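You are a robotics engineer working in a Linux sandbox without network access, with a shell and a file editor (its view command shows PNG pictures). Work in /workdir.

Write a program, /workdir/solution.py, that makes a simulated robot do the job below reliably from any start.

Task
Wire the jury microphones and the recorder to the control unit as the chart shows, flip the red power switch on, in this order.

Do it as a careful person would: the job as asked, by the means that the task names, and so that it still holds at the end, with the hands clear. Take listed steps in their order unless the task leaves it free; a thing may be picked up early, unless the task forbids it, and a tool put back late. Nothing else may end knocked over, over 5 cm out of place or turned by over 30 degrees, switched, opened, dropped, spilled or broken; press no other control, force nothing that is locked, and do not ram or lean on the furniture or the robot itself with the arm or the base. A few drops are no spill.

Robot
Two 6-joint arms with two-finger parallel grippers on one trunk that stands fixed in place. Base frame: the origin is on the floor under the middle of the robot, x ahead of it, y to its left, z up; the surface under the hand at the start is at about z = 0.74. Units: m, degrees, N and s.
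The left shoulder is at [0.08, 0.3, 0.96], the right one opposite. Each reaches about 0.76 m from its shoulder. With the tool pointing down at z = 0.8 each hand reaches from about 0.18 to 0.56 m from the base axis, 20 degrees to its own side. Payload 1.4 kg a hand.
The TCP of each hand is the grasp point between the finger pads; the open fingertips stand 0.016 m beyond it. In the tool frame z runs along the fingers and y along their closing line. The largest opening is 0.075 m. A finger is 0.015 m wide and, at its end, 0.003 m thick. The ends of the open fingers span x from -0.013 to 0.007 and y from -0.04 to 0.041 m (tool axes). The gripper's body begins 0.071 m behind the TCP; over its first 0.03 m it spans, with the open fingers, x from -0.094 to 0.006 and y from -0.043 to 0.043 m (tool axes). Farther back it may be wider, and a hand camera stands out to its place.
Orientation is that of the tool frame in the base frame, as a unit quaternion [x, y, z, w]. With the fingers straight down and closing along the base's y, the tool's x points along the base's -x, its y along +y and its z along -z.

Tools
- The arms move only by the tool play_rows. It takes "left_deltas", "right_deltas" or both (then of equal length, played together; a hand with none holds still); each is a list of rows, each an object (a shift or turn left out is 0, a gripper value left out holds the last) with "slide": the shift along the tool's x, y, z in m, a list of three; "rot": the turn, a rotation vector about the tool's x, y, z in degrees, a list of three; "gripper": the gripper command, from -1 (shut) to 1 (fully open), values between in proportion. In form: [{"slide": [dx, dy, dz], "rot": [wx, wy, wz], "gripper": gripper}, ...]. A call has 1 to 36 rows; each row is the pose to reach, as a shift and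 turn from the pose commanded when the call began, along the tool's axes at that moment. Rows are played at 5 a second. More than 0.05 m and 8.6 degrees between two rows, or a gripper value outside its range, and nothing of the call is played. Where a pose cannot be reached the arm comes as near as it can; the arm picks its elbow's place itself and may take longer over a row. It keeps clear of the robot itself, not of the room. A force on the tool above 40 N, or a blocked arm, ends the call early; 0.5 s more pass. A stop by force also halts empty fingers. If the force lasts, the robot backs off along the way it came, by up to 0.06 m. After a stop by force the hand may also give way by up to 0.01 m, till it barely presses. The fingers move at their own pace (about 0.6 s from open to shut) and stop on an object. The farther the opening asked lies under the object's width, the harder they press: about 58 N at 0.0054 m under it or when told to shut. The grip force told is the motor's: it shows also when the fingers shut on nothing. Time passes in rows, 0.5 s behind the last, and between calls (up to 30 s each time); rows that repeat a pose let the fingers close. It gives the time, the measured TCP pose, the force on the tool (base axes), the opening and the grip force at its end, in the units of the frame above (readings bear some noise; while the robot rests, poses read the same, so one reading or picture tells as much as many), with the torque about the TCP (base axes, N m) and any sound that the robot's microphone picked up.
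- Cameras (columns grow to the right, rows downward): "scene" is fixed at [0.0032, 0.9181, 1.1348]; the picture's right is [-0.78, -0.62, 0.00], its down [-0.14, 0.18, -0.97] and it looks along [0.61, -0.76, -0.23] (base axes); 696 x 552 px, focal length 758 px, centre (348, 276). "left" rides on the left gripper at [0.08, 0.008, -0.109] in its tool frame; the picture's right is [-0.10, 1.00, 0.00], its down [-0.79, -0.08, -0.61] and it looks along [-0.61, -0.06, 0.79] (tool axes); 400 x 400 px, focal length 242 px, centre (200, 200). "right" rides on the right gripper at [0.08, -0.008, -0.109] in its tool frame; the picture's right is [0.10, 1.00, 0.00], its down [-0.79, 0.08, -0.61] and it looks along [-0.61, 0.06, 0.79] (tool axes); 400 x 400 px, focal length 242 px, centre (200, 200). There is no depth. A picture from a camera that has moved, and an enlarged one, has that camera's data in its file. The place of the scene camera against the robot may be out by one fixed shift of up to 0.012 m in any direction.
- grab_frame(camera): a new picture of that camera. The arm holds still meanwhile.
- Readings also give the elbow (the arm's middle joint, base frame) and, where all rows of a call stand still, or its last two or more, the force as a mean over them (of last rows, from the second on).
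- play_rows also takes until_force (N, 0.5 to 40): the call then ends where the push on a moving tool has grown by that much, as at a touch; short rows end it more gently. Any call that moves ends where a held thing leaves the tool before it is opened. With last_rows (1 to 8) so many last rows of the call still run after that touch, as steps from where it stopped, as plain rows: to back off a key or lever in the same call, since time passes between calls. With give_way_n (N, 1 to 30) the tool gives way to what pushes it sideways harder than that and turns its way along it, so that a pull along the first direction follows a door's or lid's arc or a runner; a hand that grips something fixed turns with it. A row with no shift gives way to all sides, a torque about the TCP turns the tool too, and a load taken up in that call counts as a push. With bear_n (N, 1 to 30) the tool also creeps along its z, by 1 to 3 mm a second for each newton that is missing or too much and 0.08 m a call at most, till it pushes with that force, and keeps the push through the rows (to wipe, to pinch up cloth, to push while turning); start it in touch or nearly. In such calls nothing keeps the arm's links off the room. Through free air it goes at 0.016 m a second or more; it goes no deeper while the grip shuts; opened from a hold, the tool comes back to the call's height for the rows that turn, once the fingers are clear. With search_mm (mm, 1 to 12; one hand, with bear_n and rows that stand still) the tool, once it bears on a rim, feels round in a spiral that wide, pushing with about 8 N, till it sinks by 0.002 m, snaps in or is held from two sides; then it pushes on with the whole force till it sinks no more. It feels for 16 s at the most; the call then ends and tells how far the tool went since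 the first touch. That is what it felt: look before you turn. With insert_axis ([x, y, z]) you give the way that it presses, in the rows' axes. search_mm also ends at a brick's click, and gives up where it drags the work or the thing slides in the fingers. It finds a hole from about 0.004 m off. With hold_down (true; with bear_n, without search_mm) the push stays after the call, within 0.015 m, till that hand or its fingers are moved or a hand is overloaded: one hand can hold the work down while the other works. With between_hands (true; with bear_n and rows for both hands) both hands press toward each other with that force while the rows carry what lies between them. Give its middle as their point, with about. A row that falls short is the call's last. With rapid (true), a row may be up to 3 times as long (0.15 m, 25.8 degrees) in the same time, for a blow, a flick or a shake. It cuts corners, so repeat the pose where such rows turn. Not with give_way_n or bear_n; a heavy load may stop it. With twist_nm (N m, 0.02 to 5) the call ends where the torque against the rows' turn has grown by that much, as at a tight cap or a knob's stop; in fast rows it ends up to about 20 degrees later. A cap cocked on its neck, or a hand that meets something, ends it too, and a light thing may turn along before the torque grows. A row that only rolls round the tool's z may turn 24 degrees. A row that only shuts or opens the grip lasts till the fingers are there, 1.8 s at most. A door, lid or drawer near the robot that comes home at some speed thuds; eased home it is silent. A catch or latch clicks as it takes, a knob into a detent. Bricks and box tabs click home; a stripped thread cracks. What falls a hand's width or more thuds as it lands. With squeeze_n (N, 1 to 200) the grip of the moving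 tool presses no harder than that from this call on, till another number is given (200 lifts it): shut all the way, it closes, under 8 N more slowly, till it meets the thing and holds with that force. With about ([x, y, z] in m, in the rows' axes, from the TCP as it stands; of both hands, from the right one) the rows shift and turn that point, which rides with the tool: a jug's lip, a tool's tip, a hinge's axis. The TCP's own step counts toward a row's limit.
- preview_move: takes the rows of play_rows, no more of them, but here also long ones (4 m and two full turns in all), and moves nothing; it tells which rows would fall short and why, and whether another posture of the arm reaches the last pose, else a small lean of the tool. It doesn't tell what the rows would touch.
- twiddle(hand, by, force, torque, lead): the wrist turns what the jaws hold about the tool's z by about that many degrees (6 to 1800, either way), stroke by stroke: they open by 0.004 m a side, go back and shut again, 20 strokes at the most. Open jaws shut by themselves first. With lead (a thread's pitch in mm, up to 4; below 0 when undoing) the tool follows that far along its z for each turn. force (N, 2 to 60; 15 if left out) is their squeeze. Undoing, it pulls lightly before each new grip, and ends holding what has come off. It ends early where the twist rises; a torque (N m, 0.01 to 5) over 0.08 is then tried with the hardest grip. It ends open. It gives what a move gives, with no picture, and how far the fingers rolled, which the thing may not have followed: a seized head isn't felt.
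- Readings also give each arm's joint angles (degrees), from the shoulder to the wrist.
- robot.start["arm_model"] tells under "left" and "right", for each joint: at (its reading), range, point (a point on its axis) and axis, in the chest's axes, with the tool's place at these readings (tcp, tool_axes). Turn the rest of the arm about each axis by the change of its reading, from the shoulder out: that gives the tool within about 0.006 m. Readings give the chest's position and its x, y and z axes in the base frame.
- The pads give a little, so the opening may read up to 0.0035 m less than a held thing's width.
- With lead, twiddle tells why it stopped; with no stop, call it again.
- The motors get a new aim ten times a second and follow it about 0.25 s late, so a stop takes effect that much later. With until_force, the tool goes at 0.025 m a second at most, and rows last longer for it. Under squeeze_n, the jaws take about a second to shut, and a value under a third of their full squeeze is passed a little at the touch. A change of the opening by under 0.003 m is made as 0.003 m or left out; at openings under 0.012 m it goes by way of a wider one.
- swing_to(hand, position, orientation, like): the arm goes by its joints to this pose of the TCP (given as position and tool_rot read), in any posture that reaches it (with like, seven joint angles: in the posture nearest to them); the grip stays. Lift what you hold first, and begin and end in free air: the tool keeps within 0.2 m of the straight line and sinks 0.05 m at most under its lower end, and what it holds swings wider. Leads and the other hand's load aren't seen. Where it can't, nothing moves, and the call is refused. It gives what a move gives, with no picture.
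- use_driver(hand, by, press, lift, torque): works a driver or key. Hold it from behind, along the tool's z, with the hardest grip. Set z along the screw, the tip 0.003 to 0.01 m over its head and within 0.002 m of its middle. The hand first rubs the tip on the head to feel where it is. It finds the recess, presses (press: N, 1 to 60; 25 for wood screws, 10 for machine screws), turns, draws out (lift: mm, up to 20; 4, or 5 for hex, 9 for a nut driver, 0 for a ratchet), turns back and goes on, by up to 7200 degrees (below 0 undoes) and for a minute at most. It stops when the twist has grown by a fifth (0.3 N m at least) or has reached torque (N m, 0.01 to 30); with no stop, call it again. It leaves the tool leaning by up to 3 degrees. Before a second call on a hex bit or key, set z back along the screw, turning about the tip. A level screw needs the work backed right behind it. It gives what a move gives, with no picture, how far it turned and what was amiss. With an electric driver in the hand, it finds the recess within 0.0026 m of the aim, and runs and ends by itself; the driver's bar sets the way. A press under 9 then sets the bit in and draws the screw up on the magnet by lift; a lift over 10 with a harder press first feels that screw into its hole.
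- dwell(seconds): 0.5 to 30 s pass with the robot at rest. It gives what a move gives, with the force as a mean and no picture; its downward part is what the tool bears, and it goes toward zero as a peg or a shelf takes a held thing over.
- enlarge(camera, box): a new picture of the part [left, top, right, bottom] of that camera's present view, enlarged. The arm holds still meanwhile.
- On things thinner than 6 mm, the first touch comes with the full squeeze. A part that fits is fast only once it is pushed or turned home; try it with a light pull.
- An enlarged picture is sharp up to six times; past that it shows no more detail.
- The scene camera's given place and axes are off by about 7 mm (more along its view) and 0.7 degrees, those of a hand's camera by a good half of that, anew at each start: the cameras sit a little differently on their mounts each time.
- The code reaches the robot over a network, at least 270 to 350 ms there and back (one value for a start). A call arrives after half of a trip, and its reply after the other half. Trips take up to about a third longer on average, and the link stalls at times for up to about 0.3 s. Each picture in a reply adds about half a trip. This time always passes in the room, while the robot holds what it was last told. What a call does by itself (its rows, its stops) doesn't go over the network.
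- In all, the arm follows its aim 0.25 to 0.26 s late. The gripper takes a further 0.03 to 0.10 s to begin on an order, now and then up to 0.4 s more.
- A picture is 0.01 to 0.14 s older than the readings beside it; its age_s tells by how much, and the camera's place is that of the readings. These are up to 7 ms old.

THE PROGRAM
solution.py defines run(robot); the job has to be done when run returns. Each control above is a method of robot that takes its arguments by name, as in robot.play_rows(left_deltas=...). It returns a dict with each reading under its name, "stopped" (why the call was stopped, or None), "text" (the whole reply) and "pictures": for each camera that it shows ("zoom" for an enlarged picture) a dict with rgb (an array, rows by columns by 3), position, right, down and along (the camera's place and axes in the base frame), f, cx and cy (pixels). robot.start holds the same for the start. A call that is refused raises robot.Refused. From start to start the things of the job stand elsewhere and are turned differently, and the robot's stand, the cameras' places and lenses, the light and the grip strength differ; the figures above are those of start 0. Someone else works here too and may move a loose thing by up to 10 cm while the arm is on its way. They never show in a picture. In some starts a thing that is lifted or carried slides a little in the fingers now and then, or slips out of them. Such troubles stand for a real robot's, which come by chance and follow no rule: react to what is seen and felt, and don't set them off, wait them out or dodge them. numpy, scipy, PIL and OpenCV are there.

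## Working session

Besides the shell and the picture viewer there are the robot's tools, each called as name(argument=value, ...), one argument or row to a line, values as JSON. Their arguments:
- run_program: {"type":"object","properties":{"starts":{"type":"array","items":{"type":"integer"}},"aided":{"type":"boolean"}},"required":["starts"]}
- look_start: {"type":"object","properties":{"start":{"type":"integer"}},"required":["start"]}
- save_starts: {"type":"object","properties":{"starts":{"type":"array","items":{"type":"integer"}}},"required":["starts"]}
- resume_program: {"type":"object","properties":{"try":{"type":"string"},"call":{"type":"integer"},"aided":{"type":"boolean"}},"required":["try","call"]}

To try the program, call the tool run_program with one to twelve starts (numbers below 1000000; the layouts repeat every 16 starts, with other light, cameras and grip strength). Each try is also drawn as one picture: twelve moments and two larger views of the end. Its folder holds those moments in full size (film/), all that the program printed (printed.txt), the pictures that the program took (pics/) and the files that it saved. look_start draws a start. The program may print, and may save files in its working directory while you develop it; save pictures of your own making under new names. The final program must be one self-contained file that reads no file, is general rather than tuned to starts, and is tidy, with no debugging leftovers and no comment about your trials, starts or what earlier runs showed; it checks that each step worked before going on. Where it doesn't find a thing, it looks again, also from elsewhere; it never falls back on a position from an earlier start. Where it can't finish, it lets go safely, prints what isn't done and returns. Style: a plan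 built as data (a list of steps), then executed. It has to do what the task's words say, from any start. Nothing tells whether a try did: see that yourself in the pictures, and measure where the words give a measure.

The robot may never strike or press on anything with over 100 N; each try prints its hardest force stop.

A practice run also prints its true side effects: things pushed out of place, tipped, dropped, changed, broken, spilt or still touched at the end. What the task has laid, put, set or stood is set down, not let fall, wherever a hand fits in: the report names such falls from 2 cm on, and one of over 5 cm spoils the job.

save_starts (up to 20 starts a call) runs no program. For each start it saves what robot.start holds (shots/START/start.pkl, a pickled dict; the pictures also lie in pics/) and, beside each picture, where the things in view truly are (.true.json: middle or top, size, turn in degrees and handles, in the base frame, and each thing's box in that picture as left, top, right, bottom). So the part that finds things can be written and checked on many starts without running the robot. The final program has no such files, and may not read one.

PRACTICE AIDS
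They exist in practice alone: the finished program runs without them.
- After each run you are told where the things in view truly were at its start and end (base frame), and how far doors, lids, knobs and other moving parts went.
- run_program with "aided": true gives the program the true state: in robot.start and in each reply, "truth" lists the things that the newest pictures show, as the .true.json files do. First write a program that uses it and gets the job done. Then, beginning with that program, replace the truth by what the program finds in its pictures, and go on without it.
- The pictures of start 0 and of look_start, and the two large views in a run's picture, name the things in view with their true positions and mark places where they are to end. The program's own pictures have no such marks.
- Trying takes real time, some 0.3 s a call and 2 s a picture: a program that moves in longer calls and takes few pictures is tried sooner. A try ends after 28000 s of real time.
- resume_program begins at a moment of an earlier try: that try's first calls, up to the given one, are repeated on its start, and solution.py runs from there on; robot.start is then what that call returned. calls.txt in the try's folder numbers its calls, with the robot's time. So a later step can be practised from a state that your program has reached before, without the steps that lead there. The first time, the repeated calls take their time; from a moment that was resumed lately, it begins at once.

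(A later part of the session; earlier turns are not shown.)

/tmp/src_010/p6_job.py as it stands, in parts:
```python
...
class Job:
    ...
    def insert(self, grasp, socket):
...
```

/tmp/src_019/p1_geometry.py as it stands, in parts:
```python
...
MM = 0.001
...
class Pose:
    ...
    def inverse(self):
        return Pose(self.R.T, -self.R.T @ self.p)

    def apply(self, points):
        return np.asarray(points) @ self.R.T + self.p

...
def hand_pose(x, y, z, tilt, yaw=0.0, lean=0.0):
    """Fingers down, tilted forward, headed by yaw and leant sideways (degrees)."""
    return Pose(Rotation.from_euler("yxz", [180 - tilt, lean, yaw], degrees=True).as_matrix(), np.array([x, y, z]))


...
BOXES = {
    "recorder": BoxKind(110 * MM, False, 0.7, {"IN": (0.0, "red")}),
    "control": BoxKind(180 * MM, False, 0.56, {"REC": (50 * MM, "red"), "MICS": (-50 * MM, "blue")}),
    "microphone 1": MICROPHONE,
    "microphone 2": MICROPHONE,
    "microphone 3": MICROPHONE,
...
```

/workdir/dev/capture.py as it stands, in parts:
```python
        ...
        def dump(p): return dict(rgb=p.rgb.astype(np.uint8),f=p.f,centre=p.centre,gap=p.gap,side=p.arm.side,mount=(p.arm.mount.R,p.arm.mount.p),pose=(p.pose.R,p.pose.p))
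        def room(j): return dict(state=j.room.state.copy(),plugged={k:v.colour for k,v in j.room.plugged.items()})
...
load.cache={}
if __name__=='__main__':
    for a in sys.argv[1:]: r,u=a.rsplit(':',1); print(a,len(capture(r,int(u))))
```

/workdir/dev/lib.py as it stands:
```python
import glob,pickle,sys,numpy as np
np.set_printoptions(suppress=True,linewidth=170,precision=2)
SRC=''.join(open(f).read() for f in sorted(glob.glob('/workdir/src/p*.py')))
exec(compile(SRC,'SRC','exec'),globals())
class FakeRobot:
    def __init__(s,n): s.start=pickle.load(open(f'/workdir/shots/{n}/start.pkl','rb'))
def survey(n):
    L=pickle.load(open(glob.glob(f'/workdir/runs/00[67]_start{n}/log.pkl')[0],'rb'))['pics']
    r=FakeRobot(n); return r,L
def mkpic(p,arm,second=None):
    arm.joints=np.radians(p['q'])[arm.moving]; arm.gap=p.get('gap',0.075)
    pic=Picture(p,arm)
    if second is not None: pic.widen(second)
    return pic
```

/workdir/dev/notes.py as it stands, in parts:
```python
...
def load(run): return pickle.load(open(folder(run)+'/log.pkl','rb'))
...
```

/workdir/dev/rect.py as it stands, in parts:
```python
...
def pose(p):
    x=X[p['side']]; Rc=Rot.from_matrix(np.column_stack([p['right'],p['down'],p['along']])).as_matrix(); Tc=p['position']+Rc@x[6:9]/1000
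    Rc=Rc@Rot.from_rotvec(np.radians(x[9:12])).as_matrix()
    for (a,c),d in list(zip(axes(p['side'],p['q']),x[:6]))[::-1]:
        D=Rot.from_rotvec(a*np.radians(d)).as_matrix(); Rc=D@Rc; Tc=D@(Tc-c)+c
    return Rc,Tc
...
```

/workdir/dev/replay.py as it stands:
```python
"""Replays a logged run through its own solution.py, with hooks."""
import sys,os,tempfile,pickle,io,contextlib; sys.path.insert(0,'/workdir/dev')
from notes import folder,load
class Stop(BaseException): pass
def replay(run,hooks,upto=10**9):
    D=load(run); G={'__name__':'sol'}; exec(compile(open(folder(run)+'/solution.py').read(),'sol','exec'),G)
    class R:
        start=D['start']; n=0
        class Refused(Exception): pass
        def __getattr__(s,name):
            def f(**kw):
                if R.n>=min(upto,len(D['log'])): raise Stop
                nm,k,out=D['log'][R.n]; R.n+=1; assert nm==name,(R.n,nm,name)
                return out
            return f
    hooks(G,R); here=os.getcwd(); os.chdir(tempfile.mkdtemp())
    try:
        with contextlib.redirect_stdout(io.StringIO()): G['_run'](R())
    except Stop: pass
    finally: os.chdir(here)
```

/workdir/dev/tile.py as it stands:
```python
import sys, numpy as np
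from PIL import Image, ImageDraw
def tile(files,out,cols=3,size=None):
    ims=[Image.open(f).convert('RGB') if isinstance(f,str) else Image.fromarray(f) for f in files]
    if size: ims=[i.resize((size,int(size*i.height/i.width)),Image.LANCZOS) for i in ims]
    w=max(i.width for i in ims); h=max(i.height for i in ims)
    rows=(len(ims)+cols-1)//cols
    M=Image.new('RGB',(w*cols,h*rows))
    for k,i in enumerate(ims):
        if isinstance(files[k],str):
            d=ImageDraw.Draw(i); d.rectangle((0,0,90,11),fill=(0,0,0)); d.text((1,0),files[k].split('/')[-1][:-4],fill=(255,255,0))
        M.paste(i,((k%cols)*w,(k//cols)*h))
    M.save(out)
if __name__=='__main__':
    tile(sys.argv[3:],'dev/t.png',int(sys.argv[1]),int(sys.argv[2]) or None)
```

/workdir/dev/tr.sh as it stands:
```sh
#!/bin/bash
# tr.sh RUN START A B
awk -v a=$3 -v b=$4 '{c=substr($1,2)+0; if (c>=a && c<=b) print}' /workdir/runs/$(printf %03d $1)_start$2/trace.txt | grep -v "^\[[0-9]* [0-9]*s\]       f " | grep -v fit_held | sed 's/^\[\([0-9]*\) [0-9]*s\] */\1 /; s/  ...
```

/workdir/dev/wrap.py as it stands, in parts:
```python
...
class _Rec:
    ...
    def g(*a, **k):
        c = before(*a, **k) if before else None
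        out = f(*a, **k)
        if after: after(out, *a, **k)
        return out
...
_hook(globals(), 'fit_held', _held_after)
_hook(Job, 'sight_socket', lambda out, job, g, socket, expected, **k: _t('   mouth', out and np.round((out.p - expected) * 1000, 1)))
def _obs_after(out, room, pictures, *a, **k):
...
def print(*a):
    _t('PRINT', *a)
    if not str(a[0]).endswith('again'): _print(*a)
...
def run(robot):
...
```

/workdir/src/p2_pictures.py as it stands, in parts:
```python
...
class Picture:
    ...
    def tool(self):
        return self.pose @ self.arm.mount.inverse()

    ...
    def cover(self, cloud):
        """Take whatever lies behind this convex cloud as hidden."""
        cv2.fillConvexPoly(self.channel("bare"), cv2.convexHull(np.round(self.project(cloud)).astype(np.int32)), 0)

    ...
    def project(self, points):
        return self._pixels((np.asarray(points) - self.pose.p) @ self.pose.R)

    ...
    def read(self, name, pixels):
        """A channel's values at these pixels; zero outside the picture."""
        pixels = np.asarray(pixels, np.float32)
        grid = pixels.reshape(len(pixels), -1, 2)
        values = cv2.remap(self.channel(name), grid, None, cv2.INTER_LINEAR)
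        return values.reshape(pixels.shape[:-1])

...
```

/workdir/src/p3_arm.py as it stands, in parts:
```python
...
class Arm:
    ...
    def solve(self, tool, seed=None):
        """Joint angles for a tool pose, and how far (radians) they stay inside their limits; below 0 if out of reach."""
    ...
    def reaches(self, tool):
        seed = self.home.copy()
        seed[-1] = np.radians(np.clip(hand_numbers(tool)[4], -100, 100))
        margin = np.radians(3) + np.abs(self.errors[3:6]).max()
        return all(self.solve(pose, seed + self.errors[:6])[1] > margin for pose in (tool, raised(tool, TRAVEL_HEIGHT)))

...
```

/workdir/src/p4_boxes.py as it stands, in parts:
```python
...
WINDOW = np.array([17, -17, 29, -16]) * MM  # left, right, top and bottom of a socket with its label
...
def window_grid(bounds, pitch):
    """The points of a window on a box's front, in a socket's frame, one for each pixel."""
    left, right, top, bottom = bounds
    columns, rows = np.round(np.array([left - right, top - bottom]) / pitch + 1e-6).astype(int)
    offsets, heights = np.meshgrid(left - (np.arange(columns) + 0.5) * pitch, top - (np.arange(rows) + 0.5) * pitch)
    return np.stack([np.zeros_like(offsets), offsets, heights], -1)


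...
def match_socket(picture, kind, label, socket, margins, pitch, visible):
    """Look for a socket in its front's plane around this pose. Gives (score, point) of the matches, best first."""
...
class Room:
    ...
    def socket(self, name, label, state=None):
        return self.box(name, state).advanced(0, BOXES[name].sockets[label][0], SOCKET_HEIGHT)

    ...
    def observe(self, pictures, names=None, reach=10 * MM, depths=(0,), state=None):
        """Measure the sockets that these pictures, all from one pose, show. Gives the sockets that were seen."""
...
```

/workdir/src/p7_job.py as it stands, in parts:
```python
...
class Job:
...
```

```bash
cd /workdir && export OMP_NUM_THREADS=1 OPENBLAS_NUM_THREADS=1 && cat > dev/a.py <<'EOF'
import sys; sys.path.insert(0,'/workdir/dev')
from lib import *
job=Job(FakeRobot(0))
for side,pos in (('right',(0.454,-0.122)),('left',(0.45,-0.06)),('left',(0.45,0.2)),('right',(0.40,-0.3))):
  arm=job.arms[side]
  for tilt in (30,0):
    print(side,pos,tilt)
    out=[]
    for sg in (-1,1):
        q=arm.home.copy()
        for h in range(0,181,15):
            q,m=arm.solve(hand_pose(*pos,0.76,tilt,sg*h),q)
            out.append((sg*h,int(np.degrees(q[-1])),int(np.degrees(m)),int(arm.reaches(hand_pose(*pos,0.76,tilt,sg*h)))))
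            if m<0: break
    print('  ',' '.join('%d:q%d,m%d,%d'%o for o in sorted(set(out))))
EOF
python dev/a.py
```

```text
right (0.454, -0.122) 30
   -90:q123,m-5,0 -75:q107,m10,1 -60:q90,m27,1 -45:q73,m44,1 -30:q55,m62,1 -15:q39,m67,1 0:q23,m63,1 15:q9,m61,1 30:q-5,m61,1 45:q-20,m62,1 60:q-35,m65,1 75:q-51,m63,1 90:q-68,m49,1 105:q-86,m31,0 120:q-103,m14,0 135:q-119,m-1,0
right (0.454, -0.122) 0
   -105:q123,m-57,0 -90:q108,m9,0 -75:q93,m24,1 -60:q78,m39,1 -45:q64,m40,1 -30:q49,m38,1 -15:q35,m36,1 0:q22,m35,1 15:q8,m34,1 30:q-5,m34,1 45:q-18,m35,1 60:q-32,m36,1 75:q-46,m38,1 90:q-60,m40,1 105:q-74,m42,0 120:q-89,m28,0 135:q-104,m13,0 150:q-120,m-2,0
left (0.45, -0.06) 30
   -135:q-98,m-57,0 -120:q-81,m26,1 -105:q-63,m43,1 -90:q-47,m55,1 -75:q-31,m62,1 -60:q-16,m64,1 -45:q-2,m64,1 -30:q12,m64,1 -15:q26,m63,1 0:q42,m58,1 15:q58,m47,1 30:q75,m32,1 45:q93,m11,0 60:q109,m-57,0
left (0.45, -0.06) 0
   0:q39,m-57,0
left (0.45, 0.2) 30
   -135:q-123,m-57,0 -120:q-114,m3,1 -105:q-98,m19,1 -90:q-80,m37,1 -75:q-63,m54,1 -60:q-46,m60,1 -45:q-30,m56,1 -30:q-15,m53,1 -15:q0,m52,1 0:q14,m53,1 15:q29,m55,1 30:q45,m59,1 45:q61,m56,1 60:q79,m38,1 75:q96,m21,1 90:q113,m4,1 105:q123,m-57,0
left (0.45, 0.2) 0
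   -150:q-123,m-57,0 -135:q-114,m3,1 -120:q-99,m18,1 -105:q-84,m33,1 -90:q-69,m46,1 -75:q-55,m44,1 -60:q-41,m43,1 -45:q-27,m42,1 -30:q-14,m41,1 -15:q0,m41,1 0:q12,m41,1 15:q26,m42,1 30:q40,m43,1 45:q54,m44,1 60:q68,m46,1 75:q83,m34,1 90:q98,m19,1 105:q113,m4,1 120:q123,m-57,0
right (0.4, -0.3) 30
   -120:q123,m-57,0 -105:q115,m2,0 -90:q98,m19,0 -75:q81,m36,1 -60:q64,m48,1 -45:q46,m43,1 -30:q30,m39,1 -15:q15,m37,1 0:q0,m36,1 15:q-14,m37,1 30:q-30,m39,1 45:q-46,m43,1 60:q-63,m48,1 75:q-81,m36,1 90:q-98,m19,1 105:q-114,m3,0 120:q-123,m-57,0
right (0.4, -0.3) 0
   -135:q123,m-57,0 -120:q113,m4,0 -105:q97,m20,0 -90:q82,m35,0 -75:q68,m49,1 -60:q54,m54,1 -45:q40,m53,1 -30:q26,m52,1 -15:q13,m51,1 0:q0,m51,1 15:q-13,m51,1 30:q-26,m52,1 45:q-40,m53,1 60:q-53,m54,1 75:q-68,m49,1 90:q-82,m35,1 105:q-97,m20,0 120:q-113,m4,0 135:q-123,m-57,0
```

```bash
cd /workdir && dev/tr.sh 23 44 575 745 150 | grep -v "observe\| held " | head -50; echo; dev/tr.sh 23 35 322 400 170 | head -60
```

```text
580 pairs [['493,87/-93 1.00', '440,89/-91 1.00'], ['433,-41/75 0.98', '380,-32/79 0.95'], ['505,-101/117 0.93 ANCHOR 566,-261', '354,-333/160 0.71']]
580 plug_in [('microphone 2', 'OUT')]
580 grasp None
580 tug []
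583 measure_plug 1.00 [495.8 -86.7 743.6] [ -0.4 1.2 115.2] d [ 1.3 -2. -3.2] [-7.3 1. -1.6] gap 50.3
583 grips [ 3.4 3.6 3.8 4. 4.2 5.8 5.4 17.6]
583 pull [ 519. -150. 760. 22. -64. 18.] [-96. -27. 0.]
589 strain 3.3 [ 467.8 -172.3 774.9] [157.8 22.7 106.7]
590 strain 3.6 [ 458.8 -175.7 775.6] [157.5 22.7 106.6]
591 strain 3.9 [ 448.1 -178.9 776.1] [157.1 22.7 106.3]
592 strain 3.9 [ 437.3 -180. 777. ] [157. 22.5 106.3]
593 PRINT microphone 2 OUT to microphone 3 IN: the plug had to be drawn into the open; trying again
593 let_go []
610 pairs [['493,88/-92 0.99', '440,90/-93 0.99'], ['431,-123/113 0.97 ANCHOR 561,-222', '355,-333/160 0.70'], ['431,-41/68 0.97', '380,-33/79 0.94']]
610 plug_in [('microphone 2', 'OUT')]
610 grasp right [ 428. -131. 762. 15. 93. -11.] gap 32 plug yaw 113 
613 measure_plug 1.00 [ 419.8 -107.2 744.1] [ -0.2 2.4 115. ] d [ 1.5 -0.7 -2.8] [-9.2 2.6 1.2] gap 49.5
613 grasp right [ 424. -124. 760. 0. 95. -9.] gap 29 plug yaw 115 
615 measure_plug 1.00 [ 419.9 -110.5 743.9] [ 0.1 2.5 114.7] d [-3. 1.3 -3.1] [ 0.2 2.5 -0.2] gap 29.6
619 set_down [('microphone 2', 'OUT')]
619 lay [ 459.2 -149. 747. ] [ 0. 0. 60.]
638 pairs [['493,87/-93 0.99', '439,89/-92 0.99'], ['432,-43/71 0.97', '381,-35/79 0.93'], ['449,-126/90 0.95 ANCHOR 563,-226', '356,-335/159 0.77']]
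638 plug_in [('microphone 2', 'OUT')]
638 grasp right [ 447. -138. 761. 30. 90. -9.] gap 27 plug yaw 90 
641 measure_plug 0.83 [ 443.5 -109.4 743.2] [ 1.2 4. 88.3] d [-0. -0.7 -3.8] [-4.1 3.8 -1.9] gap 50.3
641 grasp right [ 440. -136. 761. 30. 88. -9.] gap 31 plug yaw 88 
643 measure_plug 1.00 [ 444. -106.1 745.2] [-2.7 2.6 88.1] d [ 3.2 -0.4 -1.8] [-4. 2.6 -0.2] gap 31.2
647 line_up [('microphone 2', 'OUT')]
650 strain 3.0 [ 453. -157.4 802.5] [-178.9 29.6 -138. ]
651 strain 3.0 [ 454.6 -161.7 803.7] [-179.6 30.3 -147.9]
652 strain 2.7 [ 455.5 -167.1 804.3] [ 179.7 30.2 -157.6]
653 strain 2.7 [ 457.2 -174. 804.2] [ 179.2 30.5 -168.2]
654 strain 3.0 [ 457.4 -177.8 804.4] [ 178.8 30.8 -177.6]
655 strain 2.9 [ 457.6 -183.6 804.6] [177.8 30.8 171.8]
656 strain 2.7 [ 458.6 -188.1 805.8] [177. 30.3 162. ]
659 mouth None
660 strain 2.6 [ 458. -184.2 803.2] [178.4 30.1 162.6]
661 strain 3.2 [ 459.1 -175.3 806.2] [178.6 30.8 162.5]
662 strain 3.2 [ 458.9 -167.9 806.2] [178.9 30.9 162.7]
663 strain 3.2 [ 459.3 -159.5 807. ] [179.2 30.9 162.8]
664 strain 3.5 [ 460.5 -151.9 808. ] [179.3 31.2 162.7]
668 mouth [-7.4 11.2 -1.7]
672 mouth [ 0.1 -1.6 -0.4]
697 !! ['heard: snap']
697 PUSHED blue right f 14.1 click [ 44.8 -27.1 3.2] [-0.4 -2.1 17.2]
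725 pairs [['439,86/-92 1.00', '494,86/-93 1.00'], ['431,-42/73 0.99', '380,-34/80 0.99'], ['365,-327/164 0.84', '526,-240/-1 1.00']]
725 plug_in [('microphone 3', 'IN')]
725 grasp right [ 354. -324. 759. 30. -16. 0.] gap 31 plug yaw 164 
728 measure_plug 0.88 [ 349. -325.7 744.7] [ -0.4 -1.7 162.8] d [ 0.5 -0.1 -2.3] [ 1.9 -1.6 -1.4] gap 49.5
728 grasp right [ 352. -327. 759. 30. -17. 0.] gap 31 plug yaw 163 

325 pairs [['499,-77/-112 0.96 ANCHOR 565,81', '450,-56/-113 0.95']]
325 plug_in [('microphone 1', 'IN')]
325 grasp left [ 455. -46. 759. 30. -113. 0.] gap 31 plug yaw -113 
327 measure_plug 1.00 [438.6 -70.8 747.6] [ -0.6 -2. -113.4] d [0.6 0.6 0.6] [ 1.1 -2. -0. ] gap 49.9
327 grasp left [ 449. -46. 759. 30. -113. 0.] gap 31 plug yaw -113 
329 measure_plug 1.00 [438.6 -70.9 747.8] [ -0.4 -2.2 -113.5] d [ 0. -0. 0.8] [ 0.2 -2.2 -0. ] gap 31.0
333 held 1.00 [438.7 -70.9 748.4] [ 0.3 -2.8 -113.3] d [-1.3 -0.1 1.5] [ 0.2 -3. 0.1] gap 16.1
333 set_down [('microphone 1', 'IN')]
333 lay [469. -11.3 747. ] [0. 0. 0.]
349 pairs [['459,-26/-36 0.99', '497,-79/-113 0.96 ANCHOR 577,67']]
349 plug_in [('microphone 1', 'IN')]
349 grasp right [449. -19. 759. 30. -36. -0.] gap 31 plug yaw -36 
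351 measure_plug 1.00 [466.8 -32. 750.3] [ 5. 2.8 -36.3] d [-1.2 -0. 3.3] [ 0.2 2.7 -0.7] gap 50.2
351 grasp right [445. -16. 763. 30. -36. 0.] gap 31 plug yaw -36 
353 measure_plug 1.00 [470.7 -34.4 750.7] [ 4.7 -0.8 -37. ] d [4.5 0.5 0.6] [-0.2 -3.7 -0.4] gap 31.0
357 held 0.96 [467.5 -32.8 750.3] [ -0.5 -0.9 -36.7] d [-3.2 0. -0.4] [-0.6 -1. 0. ] gap 16.1
357 line_up [('microphone 1', 'IN')]
360 strain 3.7 [469.2 -70.4 800.3] [175.7 30.3 167.6]
361 strain 4.3 [472.1 -80.9 801.3] [175.5 31.1 172.8]
362 strain 4.4 [474.2 -91.6 801.1] [175.4 31.1 178.2]
363 strain 3.8 [473.9 -92.2 793. ] [176. 31. 179.3]
364 strain 3.2 [475.6 -94.7 782.7] [176.5 30.8 179.6]
365 held 0.71 [499.1 -93.4 770.6] [ 2.8 -2.2 1.2] d [ 0.2 0. -0. ] [ 0.4 -0.3 -0. ] gap 16.1
365 observe [] {}
365 mouth None
366 strain 2.9 [470.3 -88.1 799.2] [177.2 30.4 179.4]
369 held 0.64 [487.4 -62.2 785. ] [-0.5 0.3 2.1] d [-0.2 -0. 0.1] [-0.1 -0. 0. ] gap 16.1
370 observe ['m1IN'] {'m1': [542.3, -129.0, 1.4, -0.1, -0.1]}
370 mouth [-1.2 2. 1.8]
372 strain 2.9 [473.1 -93.2 782.4] [177.4 30.6 179.1]
374 held 0.82 [510.9 -97.6 768.3] [ 0.5 -0.7 1.2] d [ 0.4 0. -0.2] [ 0.1 -0.2 -0. ] gap 16.1
374 observe [] {}
374 mouth None
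389 PUSHED blue right f 5.9 NOCLICK [-8.7 -5. -1.7] [-1.3 -0.1 0. ]
393 stuck False
396 held 0.79 [510.5 -97.3 768.8] [ 0.9 -0.8 0.9] d [ 0.1 0. -0.1] [ 0.2 -0.1 -0. ] gap 16.1
396 observe [] {}
396 mouth None
```

```bash
cd /workdir && python dev/notes.py 23:35 4 330 obs 349-560
```

```text
(no output)
```

View /workdir/dev/t.png

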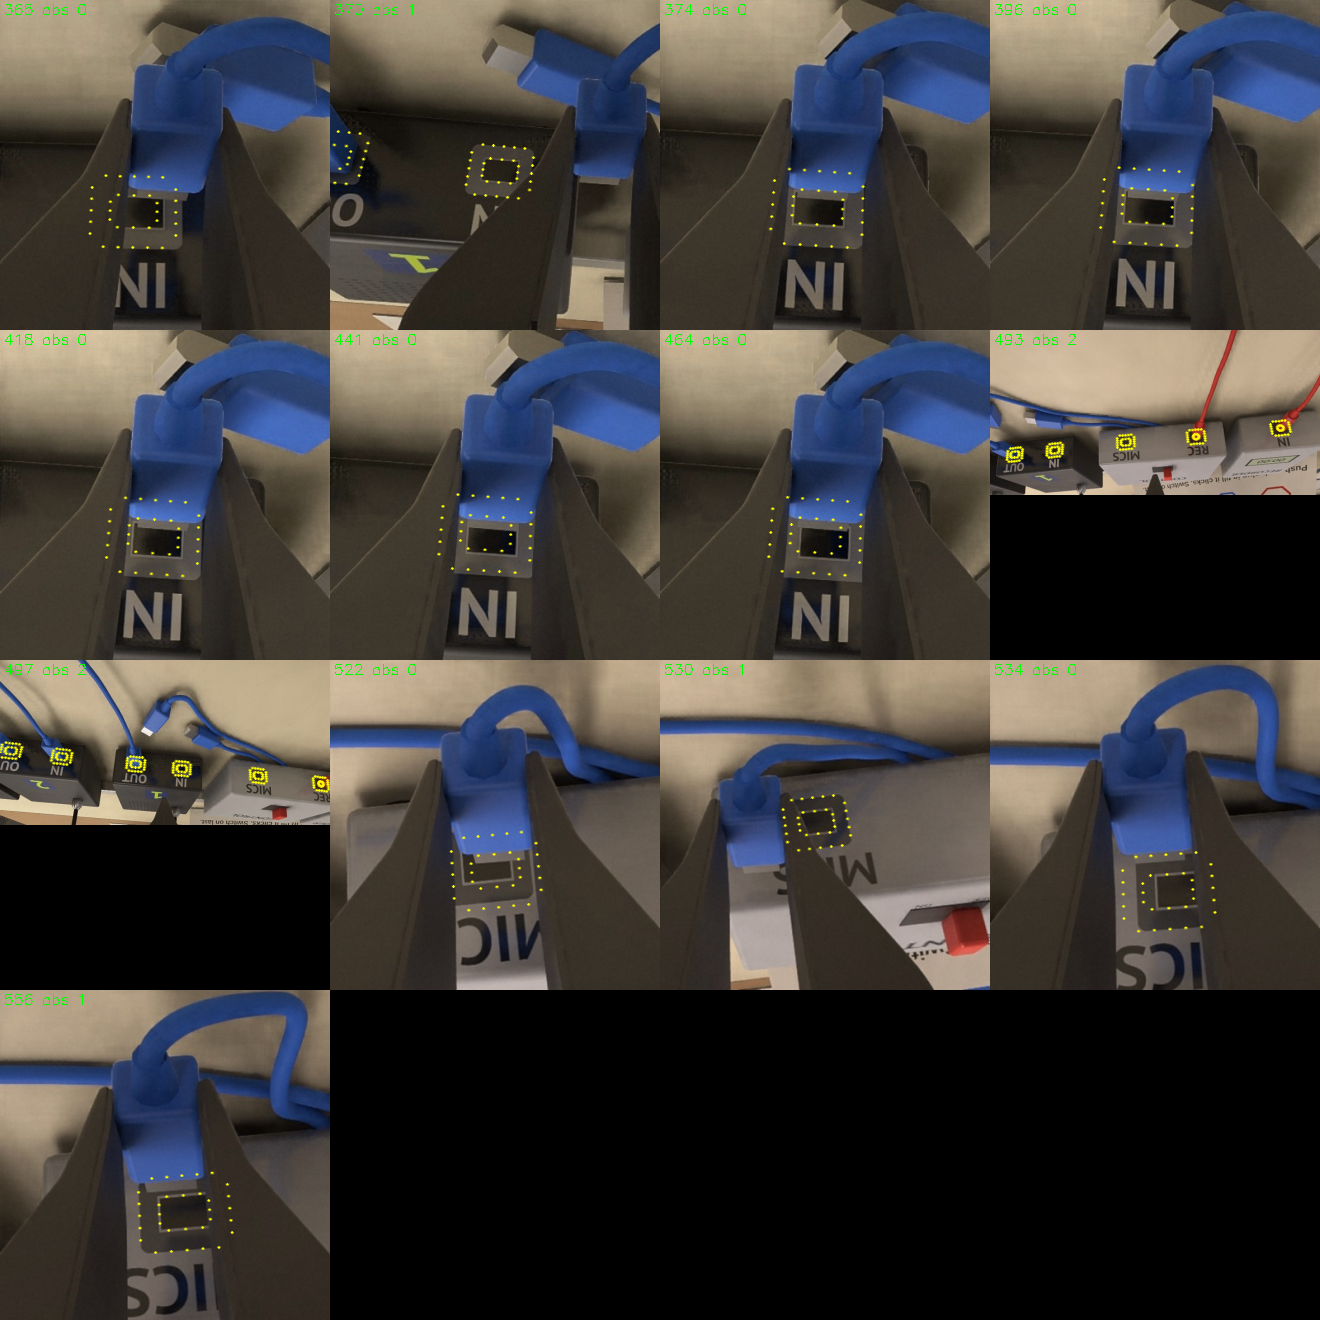

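```bash
cd /workdir && export OMP_NUM_THREADS=1 OPENBLAS_NUM_THREADS=1 && awk '{c=substr($1,2)+0; if (c>=372 && c<=416) print}' runs/023_start35/trace.txt | sed 's/  */ /g' | cut -c1-150; cat > dev/obsset.py <<'EOF'
"""Collects the observe() calls made by sight_socket in a logged run."""
from replay import *
import numpy as np, sys
def collect(run):
    f='/workdir/dev/obs_%s.pkl'%run.replace(':','_')
    if os.path.exists(f): return pickle.load(open(f,'rb'))
    S=[]
    def hooks(G,R):
        Room=G['Room']; ob=Room.observe
        def a(room,pics,names=None,**k):
            fr=sys._getframe(1)
            if fr.f_code.co_name!='sight_socket': return ob(room,pics,names,**k)
            p=pics[0]; g=fr.f_locals['grasp']
            d=dict(call=R.n,socket=fr.f_locals['socket'],k=k,state=room.state.copy(),cov=room.covariance.copy(),plugged={k:v.colour for k,v in room.plugged.items()},
                   rgb=p.rgb.astype(np.uint8),f=p.f,centre=p.centre,gap=p.gap,side=p.arm.side,mount=(p.arm.mount.R,p.arm.mount.p),pose=(p.pose.R,p.pose.p),joints=p.joints,read=(p.read_tool.R,p.read_tool.p),held=(g.held.R,g.held.p),colour=g.kind.colour)
            o=ob(room,pics,names,**k); d['seen']=d['socket'] in o; d['after']=(p.tool@g.held).inverse().apply(room.socket(*d['socket']).p); S.append(d); return o
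        Room.observe=a
    replay(run,hooks); pickle.dump(S,open(f,'wb')); return S
_J={}
def rebuild(G,run,d):
    if run not in _J:
        class Rb: start=load(run)['start']
        _J[run]=G['Job'](Rb)
    job=_J[run]; r=job.room; r.state=d['state'].copy(); r.covariance=d['cov'].copy(); r.known=set(G['BOXES']); r.plugged={k:G['PLUGS'][v] for k,v in d['plugged'].items()}
    for side,a in job.arms.items(): a.errors=r.state[r.index[side]]
    P=G['Pose']; p=object.__new__(G['Picture']); p.rgb=d['rgb'].astype(np.float32); p.f=d['f']; p.centre=d['centre']; p.gap=d['gap']; p.arm=job.arms[d['side']]; p.arm.mount=P(*d['mount']); p.pose=P(*d['pose']); p._channels={}; p.joints=d['joints']; p.read_tool=P(*d['read'])
    return job,p,P(*d['held']),G['PLUGS'][d['colour']]
if __name__=='__main__':
    for a in sys.argv[1:]: S=collect(a); print(a,len(S),sum(d['seen'] for d in S))
EOF
python dev/obsset.py 23:35 23:44
```

```text
[372 615s] strain 2.9 [473.1 -93.2 782.4] [177.4 30.6 179.1]
[374 617s] held 0.82 [510.9 -97.6 768.3] [ 0.5 -0.7 1.2] d [ 0.4 0. -0.2] [ 0.1 -0.2 -0. ] gap 16.1
[374 617s] observe [] {}
[374 617s] mouth None
[375 618s] f 0.0 feed 1 [-28.4 -0.2 -0.4] [ 0.1 0.2 -0. ] [-2.9, 0.3, 1.6]
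[376 620s] f 0.0 feed 1 [-25.6 -0.9 -0.3] [-0.1 0.5 -0.1] [-4.1, -0.4, 0.3]
[377 621s] f 0.0 feed 1 [-23.1 -1.8 -0.7] [-0.3 0.4 0.1] [-3.1, -1.6, 0.2]
[378 622s] f 0.0 feed 1 [-20.6 -1. -0.6] [-0.5 0.6 0.2] [-2.8, -1.4, 0.5]
[379 624s] f 0.0 feed 1 [-18.6 -1.6 -1.6] [-0.4 0.2 0.2] [-4.3, -1.0, 0.2]
[380 625s] f 0.0 feed 1 [-15.1 -2.2 0.1] [-0.5 0.2 -0. ] [-3.6, -1.5, 1.0]
[381 626s] f 0.0 feed 1 [-12.3 -1.3 -1. ] [-0.5 0.5 0.1] [-5.9, -3.2, 2.0]
[382 627s] f 0.2 feed 1 [-11.5 -2.3 -1.3] [-0.7 0.6 -0.1] [-4.9, -2.5, 1.0]
[383 628s] f 0.9 feed 1 [-11.2 -2.6 -1.6] [-0.6 0.6 -0.1] [-5.5, -1.6, 0.4]
[384 630s] f 1.6 feed 1 [-10.7 -2.9 -1.7] [-0.6 0.6 -0.1] [-5.3, -2.1, 0.4]
[385 631s] f 2.3 feed 1 [-10.4 -3.1 -1.4] [-0.7 0.6 -0. ] [-7.0, -2.7, -0.8]
[386 634s] f 3.1 feed 5 [-10.2 -4.4 -2.1] [-1.1 0.5 0. ] [-1.6, 0.4, 0.8]
[387 637s] f 3.8 feed 5 [-9.6 -4.6 -1.7] [-1.3 0.4 0.2] [-4.9, -0.8, 0.4]
[388 640s] f 4.5 feed 5 [-9.2 -4.3 -1.1] [-1.1 0.3 -0.1] [-10.8, -3.7, 0.6]
[389 643s] f 5.2 feed 5 [-8.7 -5. -1.7] [-1.3 -0.1 0. ] [-8.7, -3.4, -1.5]
[389 643s] PUSHED blue right f 5.9 NOCLICK [-8.7 -5. -1.7] [-1.3 -0.1 0. ]
[393 649s] stuck False
[396 652s] held 0.79 [510.5 -97.3 768.8] [ 0.9 -0.8 0.9] d [ 0.1 0. -0.1] [ 0.2 -0.1 -0. ] gap 16.1
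[396 652s] observe [] {}
[396 652s] mouth None
[397 654s] f 0.0 feed 1 [-28.6 0.4 -0.8] [0.1 0.3 0.2] [-3.0, -1.4, -0.7]
[398 656s] f 0.0 feed 1 [-25.7 -0.7 -0.7] [-0.2 0.5 0.1] [-3.6, -0.9, -0.1]
[399 657s] f 0.0 feed 1 [-23.1 -1.2 -1. ] [-0.4 0.6 0.2] [-2.7, -0.8, 0.4]
[400 658s] f 0.0 feed 1 [-20.8 -1.5 -0.2] [-0.3 0.3 0.1] [-3.5, -2.4, 1.2]
[401 659s] f 0.0 feed 1 [-18.4 -1.4 -1. ] [-0.6 0.4 0. ] [-3.5, -2.2, 1.0]
[402 661s] f 0.0 feed 1 [-14.7 -2.5 0.2] [-0.5 0.3 -0.1] [1.7, 1.6, 0.2]
[403 662s] f 0.0 feed 1 [-11.7 -2.7 -0. ] [-0.7 0.3 -0. ] [-4.8, -2.1, 0.6]
[404 663s] f 0.2 feed 1 [-11.2 -3. -1.6] [-0.8 1. -0. ] [-5.5, -3.1, 1.4]
[405 664s] f 0.9 feed 1 [-10.9 -3.4 -2. ] [-0.9 0.6 0.2] [-1.3, -0.5, 0.9]
[406 666s] f 1.6 feed 1 [-10.6 -2.9 -1.9] [-0.8 0.6 0.3] [-6.1, -2.6, -0.3]
[407 667s] f 2.4 feed 1 [-10. -4.3 -1.6] [-1.1 0.4 0.1] [-1.3, -0.7, -0.2]
[408 670s] f 3.1 feed 5 [-10. -4.5 -2.3] [-1.1 0.2 0.2] [-6.5, -3.6, -0.7]
[409 673s] f 3.9 feed 5 [-9.8 -4.3 -2.3] [-1.1 0.2 0.2] [-3.7, -2.8, -1.2]
[410 676s] f 4.6 feed 5 [-9.4 -4. -2.2] [-1. 0. 0.2] [-8.3, -3.1, -1.1]
[411 679s] f 5.3 feed 5 [-8.5 -4.1 -1.5] [-1. -0.3 0.2] [-8.7, -3.9, 0.0]
[411 679s] PUSHED blue right f 6.0 NOCLICK [-8.5 -4.1 -1.5] [-1. -0.3 0.2]
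[415 685s] stuck False
23:35 25 14
23:44 7 5
```

```bash
cd /workdir && export OMP_NUM_THREADS=1 OPENBLAS_NUM_THREADS=1 && awk '{c=substr($1,2)+0; if ((c>=441 && c<=452) || (c>=530 && c<=568)|| (c>=610 && c<=632)) print}' runs/023_start35/trace.txt | sed 's/  */ /g' | cut -c1-110 | grep -v observe; cat > dev/a.py <<'EOF'
import sys; sys.path.insert(0,'/workdir/dev')
from lib import *
import obsset
G=globals()
for run in ('23:35','23:44'):
  for d in obsset.collect(run):
    if d['seen']: continue
    job,pic,held,kind=obsset.rebuild(G,run,d); room=job.room; name,label=d['socket']
    pic.cover((pic.tool@held).apply(kind.metal))
    sock=room.socket(name,label)
    grid=window_grid(WINDOW,0.5*MM); vis=(pic.read('bare',pic.project(sock.apply(grid)))>0.99).mean()
    m=match_socket(pic,BOXES[name],label,sock,(14*MM,14*MM),0.5*MM,0.28); m2=match_socket(pic,BOXES[name],label,sock,(14*MM,14*MM),0.5*MM,0.15)
    info={}
    sv=room._solve
    def solve(*a):
        o=sv(*a); info['n']=[(len(x),int((np.abs(x)<2.5).sum()),(np.abs(mk[3][np.abs(x)<2.5])>0.7).sum(0).tolist()) for x,mk in zip(o[2],a[1])]; info['s']=round(o[3]); return o
    room._solve=solve; o=room.observe([pic],[name],**d['k']); del room._solve
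    print(run,d['call'],d['socket'],'vis %.2f'%vis,[(round(float(s),2),np.round(sock.inverse().apply(p)[1:]*1000,1).tolist()) for s,p in m[:1]],[(round(float(s),2),np.round(sock.inverse().apply(p)[1:]*1000,1).tolist()) for s,p in m2[:1]],info)
EOF
python dev/a.py
```

```text
[441 726s] held 0.71 [510.8 -97. 769.6] [ 0.5 -0.8 1.1] d [ 0.1 0. -0. ] [-0.1 -0.1 0. ] gap 16.1
[441 726s] mouth None
[442 728s] f 0.0 feed 1 [-29.2 -1.2 -1.2] [0. 0.3 0.1] [-3.9, -0.8, -0.3]
[443 729s] f 0.0 feed 1 [-26.8 -1.5 -1.3] [-0.2 0.4 0.1] [-2.8, -0.7, 1.3]
[444 730s] f 0.0 feed 1 [-24.4 -1.6 -0.9] [-0.6 0.7 0.1] [-3.7, -1.7, 0.9]
[445 732s] f 0.0 feed 1 [-22.9 -1.8 -0.9] [-0.4 0.5 0. ] [0.2, 0.7, 1.2]
[446 733s] f 0.0 feed 1 [-21.3 -2.2 -1.1] [-0.4 0.4 -0.1] [-2.9, -2.1, 1.1]
[447 734s] f 0.0 feed 1 [-18.9 -2. -0.4] [-0.3 0.3 -0. ] [-0.6, -0.3, 1.3]
[448 736s] f 0.0 feed 1 [-14.7 -1.2 0.5] [-0.4 0. -0.1] [-4.2, -2.1, 1.6]
[449 737s] f 0.0 feed 1 [-10.6 -1.8 -0.3] [-0.4 -0.1 -0.3] [-4.0, -2.5, 0.7]
[450 738s] f 0.0 feed 1 [-9.9 -2.8 -1.5] [-0.6 0.6 -0.2] [-5.2, -1.7, 0.1]
[451 739s] f 0.7 feed 1 [-9.5 -2.8 -1.8] [-0.6 0.9 -0.2] [-6.0, -2.8, 0.0]
[452 741s] f 1.4 feed 1 [-9.1 -3.3 -1.5] [-0.7 0.7 -0.3] [-8.0, -2.8, 1.2]
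[530 873s] mouth [-4.3 -3.9 -0.4]
[534 879s] held 0.96 [500.4 10.5 766.4] [-0.6 0.2 -4. ] d [ 0.6 -0.1 -0.3] [-0. -0.4 0. ] gap 16.1
[534 879s] mouth None
[535 881s] f 0.0 feed 1 [-32.6 0.1 0.5] [-0.3 0.3 0.1] [-4.5, 3.2, 1.1]
[536 882s] f 0.0 feed 1 [-29.7 -0.6 -0.4] [0. 0.4 0.1] [-7.0, 3.3, 0.7]
[537 883s] f 0.0 feed 1 [-26.6 -1. -0.4] [0. 0.4 0. ] [-4.4, 1.6, 0.6]
[538 885s] f 0.0 feed 1 [-22.6 0. -0.1] [-0.1 0.2 -0. ] [-3.2, -0.1, 1.1]
[539 886s] f 0.0 feed 1 [-18.7 0.3 -0.5] [-0.1 0.2 0.1] [-5.5, 1.8, 0.0]
[540 887s] f 0.0 feed 1 [-15.6 -0.7 0.2] [ 0. -0.1 -0.3] [-4.7, 3.0, 0.9]
[541 888s] f 0.0 feed 1 [-11.1 0.4 0. ] [ 0.1 -0. -0.2] [-7.2, 4.5, 2.1]
[542 890s] f 0.0 feed 1 [-10.7 0.8 -1.2] [ 0.4 0.9 -0.2] [-7.5, 2.6, 0.3]
[543 891s] f 0.7 feed 1 [-10.5 1.2 -1.4] [ 0.4 1.1 -0.2] [-9.7, 2.9, 0.8]
[544 892s] f 1.5 feed 1 [-9.8 2. -2. ] [ 0.5 0.7 -0.1] [-7.1, 3.8, 0.6]
[545 893s] f 2.1 feed 1 [-9.2 2.4 -2.3] [ 0.6 0.6 -0.2] [-4.4, 0.2, 2.2]
[546 895s] f 2.8 feed 1 [-9. 2.3 -1.9] [ 0.8 0.7 -0.3] [-12.3, 5.0, 0.3]
[547 898s] f 3.6 feed 5 [-8.1 1.8 -1.7] [ 0.6 0.4 -0.3] [-4.2, -2.5, 2.3]
[548 901s] f 4.2 feed 5 [-7.1 1.3 -1.5] [ 0.5 0.1 -0.3] [-4.9, -3.2, 1.7]
[549 904s] f 4.8 feed 5 [-6.8 1.7 -1.2] [ 0.6 0. -0.3] [-7.1, -2.5, 2.6]
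[549 904s] PUSHED blue left f 5.5 NOCLICK [-6.8 1.7 -1.2] [ 0.6 0. -0.3]
[553 910s] stuck False
[556 913s] held 0.92 [501.8 10.9 767.9] [-0.1 0.1 -3.9] d [ 0.2 -0. -0.1] [ 0. -0.2 0. ] gap 16.1
[556 913s] mouth [1.3 1.8 0.1]
[557 915s] f 0.0 feed 1 [-32.4 0.2 -0.5] [-0.1 0.2 -0.5] [-4.0, 3.2, 0.5]
[558 916s] f 0.0 feed 1 [-29.6 -0.6 -0.7] [ 0. 0.4 -0.1] [-3.9, 3.0, 0.7]
[559 918s] f 0.0 feed 1 [-27.3 0.4 -0.8] [-0.2 0.4 0.2] [1.6, -1.8, 0.7]
[560 919s] f 0.0 feed 1 [-23.8 -0.4 0.2] [-0.2 0.2 0.4] [-4.6, 2.9, 0.2]
[561 920s] f 0.0 feed 1 [-20.7 -0.4 -0.3] [0. 0.1 0. ] [-4.5, 2.1, 0.3]
[562 922s] f 0.0 feed 1 [-17.6 0.5 -0.6] [0. 0.1 0. ] [-4.7, 1.9, 0.5]
[563 923s] f 0.0 feed 1 [-14.2 -0. 0.6] [0. 0.1 0. ] [-5.4, 3.3, 0.5]
[564 924s] f 0.1 feed 1 [-12.2 0.5 -0. ] [-0.1 0.2 0.1] [-4.5, 1.9, 1.8]
[565 925s] f 0.5 feed 1 [-9.6 0.8 -0.6] [-0. 0. 0.3] [0.9, -0.5, 0.5]
[566 926s] f 0.8 feed 1 [-8.6 1.4 -0.6] [0.3 0.5 0.2] [-6.9, 4.7, -0.6]
[567 928s] f 1.4 feed 1 [-7.6 1.5 -0.9] [0.2 0.5 0.1] [-1.7, 0.0, 1.9]
[568 929s] f 2.0 feed 1 [-6.7 1.8 -0.6] [0.2 0.7 0.1] [-7.4, 2.7, 0.6]
[610 997s] f 0.1 feed 1 [-11.4 -0.2 -0. ] [-0.1 0.6 0.2] [0.5, 0.9, 2.9]
[611 998s] f 0.6 feed 1 [-11.1 -0.4 -0.5] [-0.1 0.6 0.3] [-5.5, -0.5, 5.9]
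[612 999s] f 1.3 feed 1 [-11. -0.6 -0.2] [-0.2 0.8 0.2] [-3.1, 0.2, 4.3]
[613 1001s] f 2.1 feed 1 [-10.5 -1. 0. ] [-0.2 0.5 0.1] [-1.7, 1.2, 4.3]
[614 1002s] f 2.8 feed 1 [-7.9 -0.1 1.2] [-0.1 0.1 0.3] [-3.5, 0.5, 2.4]
[615 1005s] f 3.1 feed 5 [-4.6 0.1 1.1] [ 0.2 -0.4 0.2] [-7.4, -2.6, 1.7]
[616 1006s] f 3.2 press 1 [-4.3 -0.3 1.1] [-0.1 -0. 0.1] [-10.3, -2.8, 3.9]
[617 1008s] f 4.7 press 1 [-3.4 -0.6 1.3] [-0. -0.1 0.3] [-3.9, 2.0, 6.7]
[618 1009s] f 6.2 press 1 [-2.8 -0.5 1.4] [-0. -0.3 0.4] [-9.3, -0.9, 4.1]
[619 1011s] f 7.7 press 1 [-0. 0.4 1.9] [ 0.1 -1.1 0.5] [-8.2, -1.6, 3.2]
[620 1012s] f 9.2 press 1 [1.9 0.5 2.2] [-0. -1.1 0.8] [-14.8, -2.4, 3.4]
[621 1015s] !! ['heard: snap']
[621 1015s] f 10.7 press 3 [5.1 0.5 2.8] [ 0.2 -1.7 0.1] [-7.5, 3.2, 3.1]
[621 1015s] PUSHED blue right f 12.2 click [5.1 0.5 2.8] [ 0.2 -1.7 0.1]
23:35 102 ('control', 'REC') vis 0.32 [(0.86, [-1.5, -1.0])] [(0.86, [-1.5, -1.0])] {'n': [(8, 8, [2, 6])], 's': 2}
23:35 293 ('microphone 1', 'OUT') vis 0.39 [(0.92, [2.0, 0.5])] [(0.92, [2.0, 0.5])] {'n': [(9, 9, [2, 7])], 's': 2}
23:35 365 ('microphone 1', 'IN') vis 0.37 [(0.92, [1.5, 0.5])] [(0.92, [1.5, 0.5])] {'n': [(9, 9, [4, 5])], 's': 0}
23:35 374 ('microphone 1', 'IN') vis 0.35 [(0.92, [0.0, 0.5])] [(0.92, [0.0, 0.5])] {'n': [(9, 9, [2, 7])], 's': 1}
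23:35 396 ('microphone 1', 'IN') vis 0.35 [(0.91, [0.5, 1.0])] [(0.91, [0.5, 1.0])] {'n': [(9, 9, [2, 7])], 's': 1}
23:35 418 ('microphone 1', 'IN') vis 0.35 [(0.93, [1.0, 1.0])] [(0.93, [1.0, 1.0])] {'n': [(9, 9, [2, 7])], 's': 1}
23:35 441 ('microphone 1', 'IN') vis 0.34 [(0.92, [1.5, 1.5])] [(0.92, [1.5, 1.5])] {'n': [(8, 8, [2, 6])], 's': 1}
23:35 464 ('microphone 1', 'IN') vis 0.35 [(0.91, [2.5, 2.0])] [(0.91, [2.5, 2.0])] {'n': [(9, 9, [3, 6])], 's': 1}
23:35 522 ('control', 'MICS') vis 0.39 [(0.6, [-4.0, -1.0])] [(0.6, [-4.0, -1.0])] {'n': [(7, 7, [0, 7])], 's': 0}
23:35 534 ('control', 'MICS') vis 0.43 [(0.74, [2.0, -0.0])] [(0.74, [2.0, -0.0])] {'n': [(8, 8, [0, 8])], 's': 0}
23:35 604 ('microphone 1', 'IN') vis 0.40 [(0.86, [2.0, 0.5])] [(0.86, [2.0, 0.5])] {'n': [(9, 9, [2, 7])], 's': 3}
23:44 55 ('recorder', 'IN') vis 0.33 [(0.96, [-0.5, -1.0])] [(0.96, [-0.5, -1.0])] {'n': [(10, 10, [8, 2])], 's': 2}
23:44 659 ('microphone 2', 'OUT') vis 0.38 [(0.93, [2.0, -3.5])] [(0.93, [2.0, -3.5])] {'n': [(8, 8, [3, 5])], 's': 1}
```

```bash
cd /workdir && cat > dev/b.py <<'EOF'
import glob,re,sys,numpy as np
rows=[]
for d in sorted(sum([glob.glob('/workdir/runs/%03d_start*'%int(a)) for a in sys.argv[1:]],[])):
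    seq=[];col=None
    for l in open(d+'/trace.txt'):
        m=re.search(r'f ([\d.]+) (feed|press) \d+ \[([^\]]*)\]',l)
        if m: seq.append((float(m[1]),m[2],*map(float,m[3].split())))
        elif 'PUSHED' in l:
            w=l.split(); red='red' in l; tip=29 if red else 12
            feed=[s for s in seq if s[1]=='feed']; pre=[s for s in feed if s[2]<-tip+0.7]
            if pre: rows.append((d[-10:].replace('start',''),'R' if red else 'B',w[4][0],pre[-1][3],pre[-1][4],max(s[0] for s in feed),len(feed)<len(seq)))
            seq=[]
for c in 'BR':
    r=sorted([x for x in rows if x[1]==c],key=lambda x:-np.hypot(x[3],x[4]))
    print(c,len(r),'fails',sum(not x[6] for x in r),'rms y %.2f z %.2f mean z %.2f'%(np.std([x[3] for x in r]),np.std([x[4] for x in r]),np.mean([x[4] for x in r])))
    print('  '.join('%s%s(%.1f,%.1f f%.0f%s)'%(x[0][-5:],x[2],x[3],x[4],x[5],'' if x[6] else ' MISS') for x in r if np.hypot(x[3],x[4])>1.1 or not x[6] or x[5]>3))
EOF
python dev/b.py 18 20 23
```

```text
B 86 fails 18 rms y 0.66 z 0.64 mean z -0.16
23_35r(-2.7,-0.0 f5 MISS)  23_35r(-2.3,-1.3 f5 MISS)  20_22l(0.5,-2.5 f5 MISS)  20_22l(1.9,-1.3 f4)  20_19l(0.8,-2.1 f5 MISS)  23_35r(-1.4,-1.1 f5 MISS)  20_21r(0.6,-1.6 f5 MISS)  20_26r(-0.4,-1.6 f5)  20_28r(-1.4,-0.4 f1)  23_35r(-1.4,-0.3 f5 MISS)  23_35r(-1.2,0.5 f5 MISS)  20_21l(-1.1,0.5 f4)  20_26r(-0.1,-1.2 f3)  18_18r(-0.5,1.0 f5 MISS)  20_19l(-1.0,0.5 f5 MISS)  20_19l(-0.9,-0.6 f5)  18_24r(-0.8,0.7 f5 MISS)  20_25r(-0.5,0.9 f3)  20_21r(-0.5,-0.8 f4)  18_20r(-0.6,-0.7 f4)  18_18r(-0.8,-0.3 f4)  20_21r(0.3,-0.8 f3)  20_28r(-0.8,-0.2 f4)  18_17l(-0.8,-0.1 f4)  20_21r(0.5,0.6 f3)  18_32r(0.3,-0.7 f4)  23_35l(-0.7,0.2 f5 MISS)  18_24r(-0.4,-0.6 f4)  18_24r(-0.3,0.6 f6 MISS)  20_19l(0.6,0.3 f5 MISS)  20_22l(0.4,-0.5 f3)  20_19r(-0.1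,-0.6 f3)  18_29r(-0.5,-0.3 f4)  20_21l(0.5,-0.3 f3)  18_24r(-0.4,0.4 f4)  18_32r(-0.5,0.1 f4)  20_25r(-0.4,-0.3 f4)  23_35l(0.5,-0.0 f3)  20_28r(-0.2,-0.4 f5)  18_32l(0.3,-0.3 f3)  20_22r(0.3,0.3 f5 MISS)  20_22l(-0.3,-0.3 f5 MISS)  20_19l(-0.4,0.1 f5 MISS)  23_35r(0.2,-0.3 f3)  18_17r(-0.3,-0.1 f4)  18_18r(-0.1,0.3 f3)  20_26r(-0.1,0.3 f3)  18_18r(0.0,-0.3 f3)  18_29r(0.0,-0.3 f5)  20_19r(-0.2,0.1 f4)  20_22r(0.1,-0.2 f4)  20_22l(0.0,-0.2 f5 MISS)  23_35r(-0.2,-0.0 f3)
R 28 fails 0 rms y 0.44 z 0.55 mean z -0.20
18_24l(0.2,-1.9 f3)  18_17l(0.8,-0.9 f0)  20_22l(0.6,-0.3 f4)  18_24l(-0.0,-0.4 f4)  18_29l(-0.1,0.1 f3)
```

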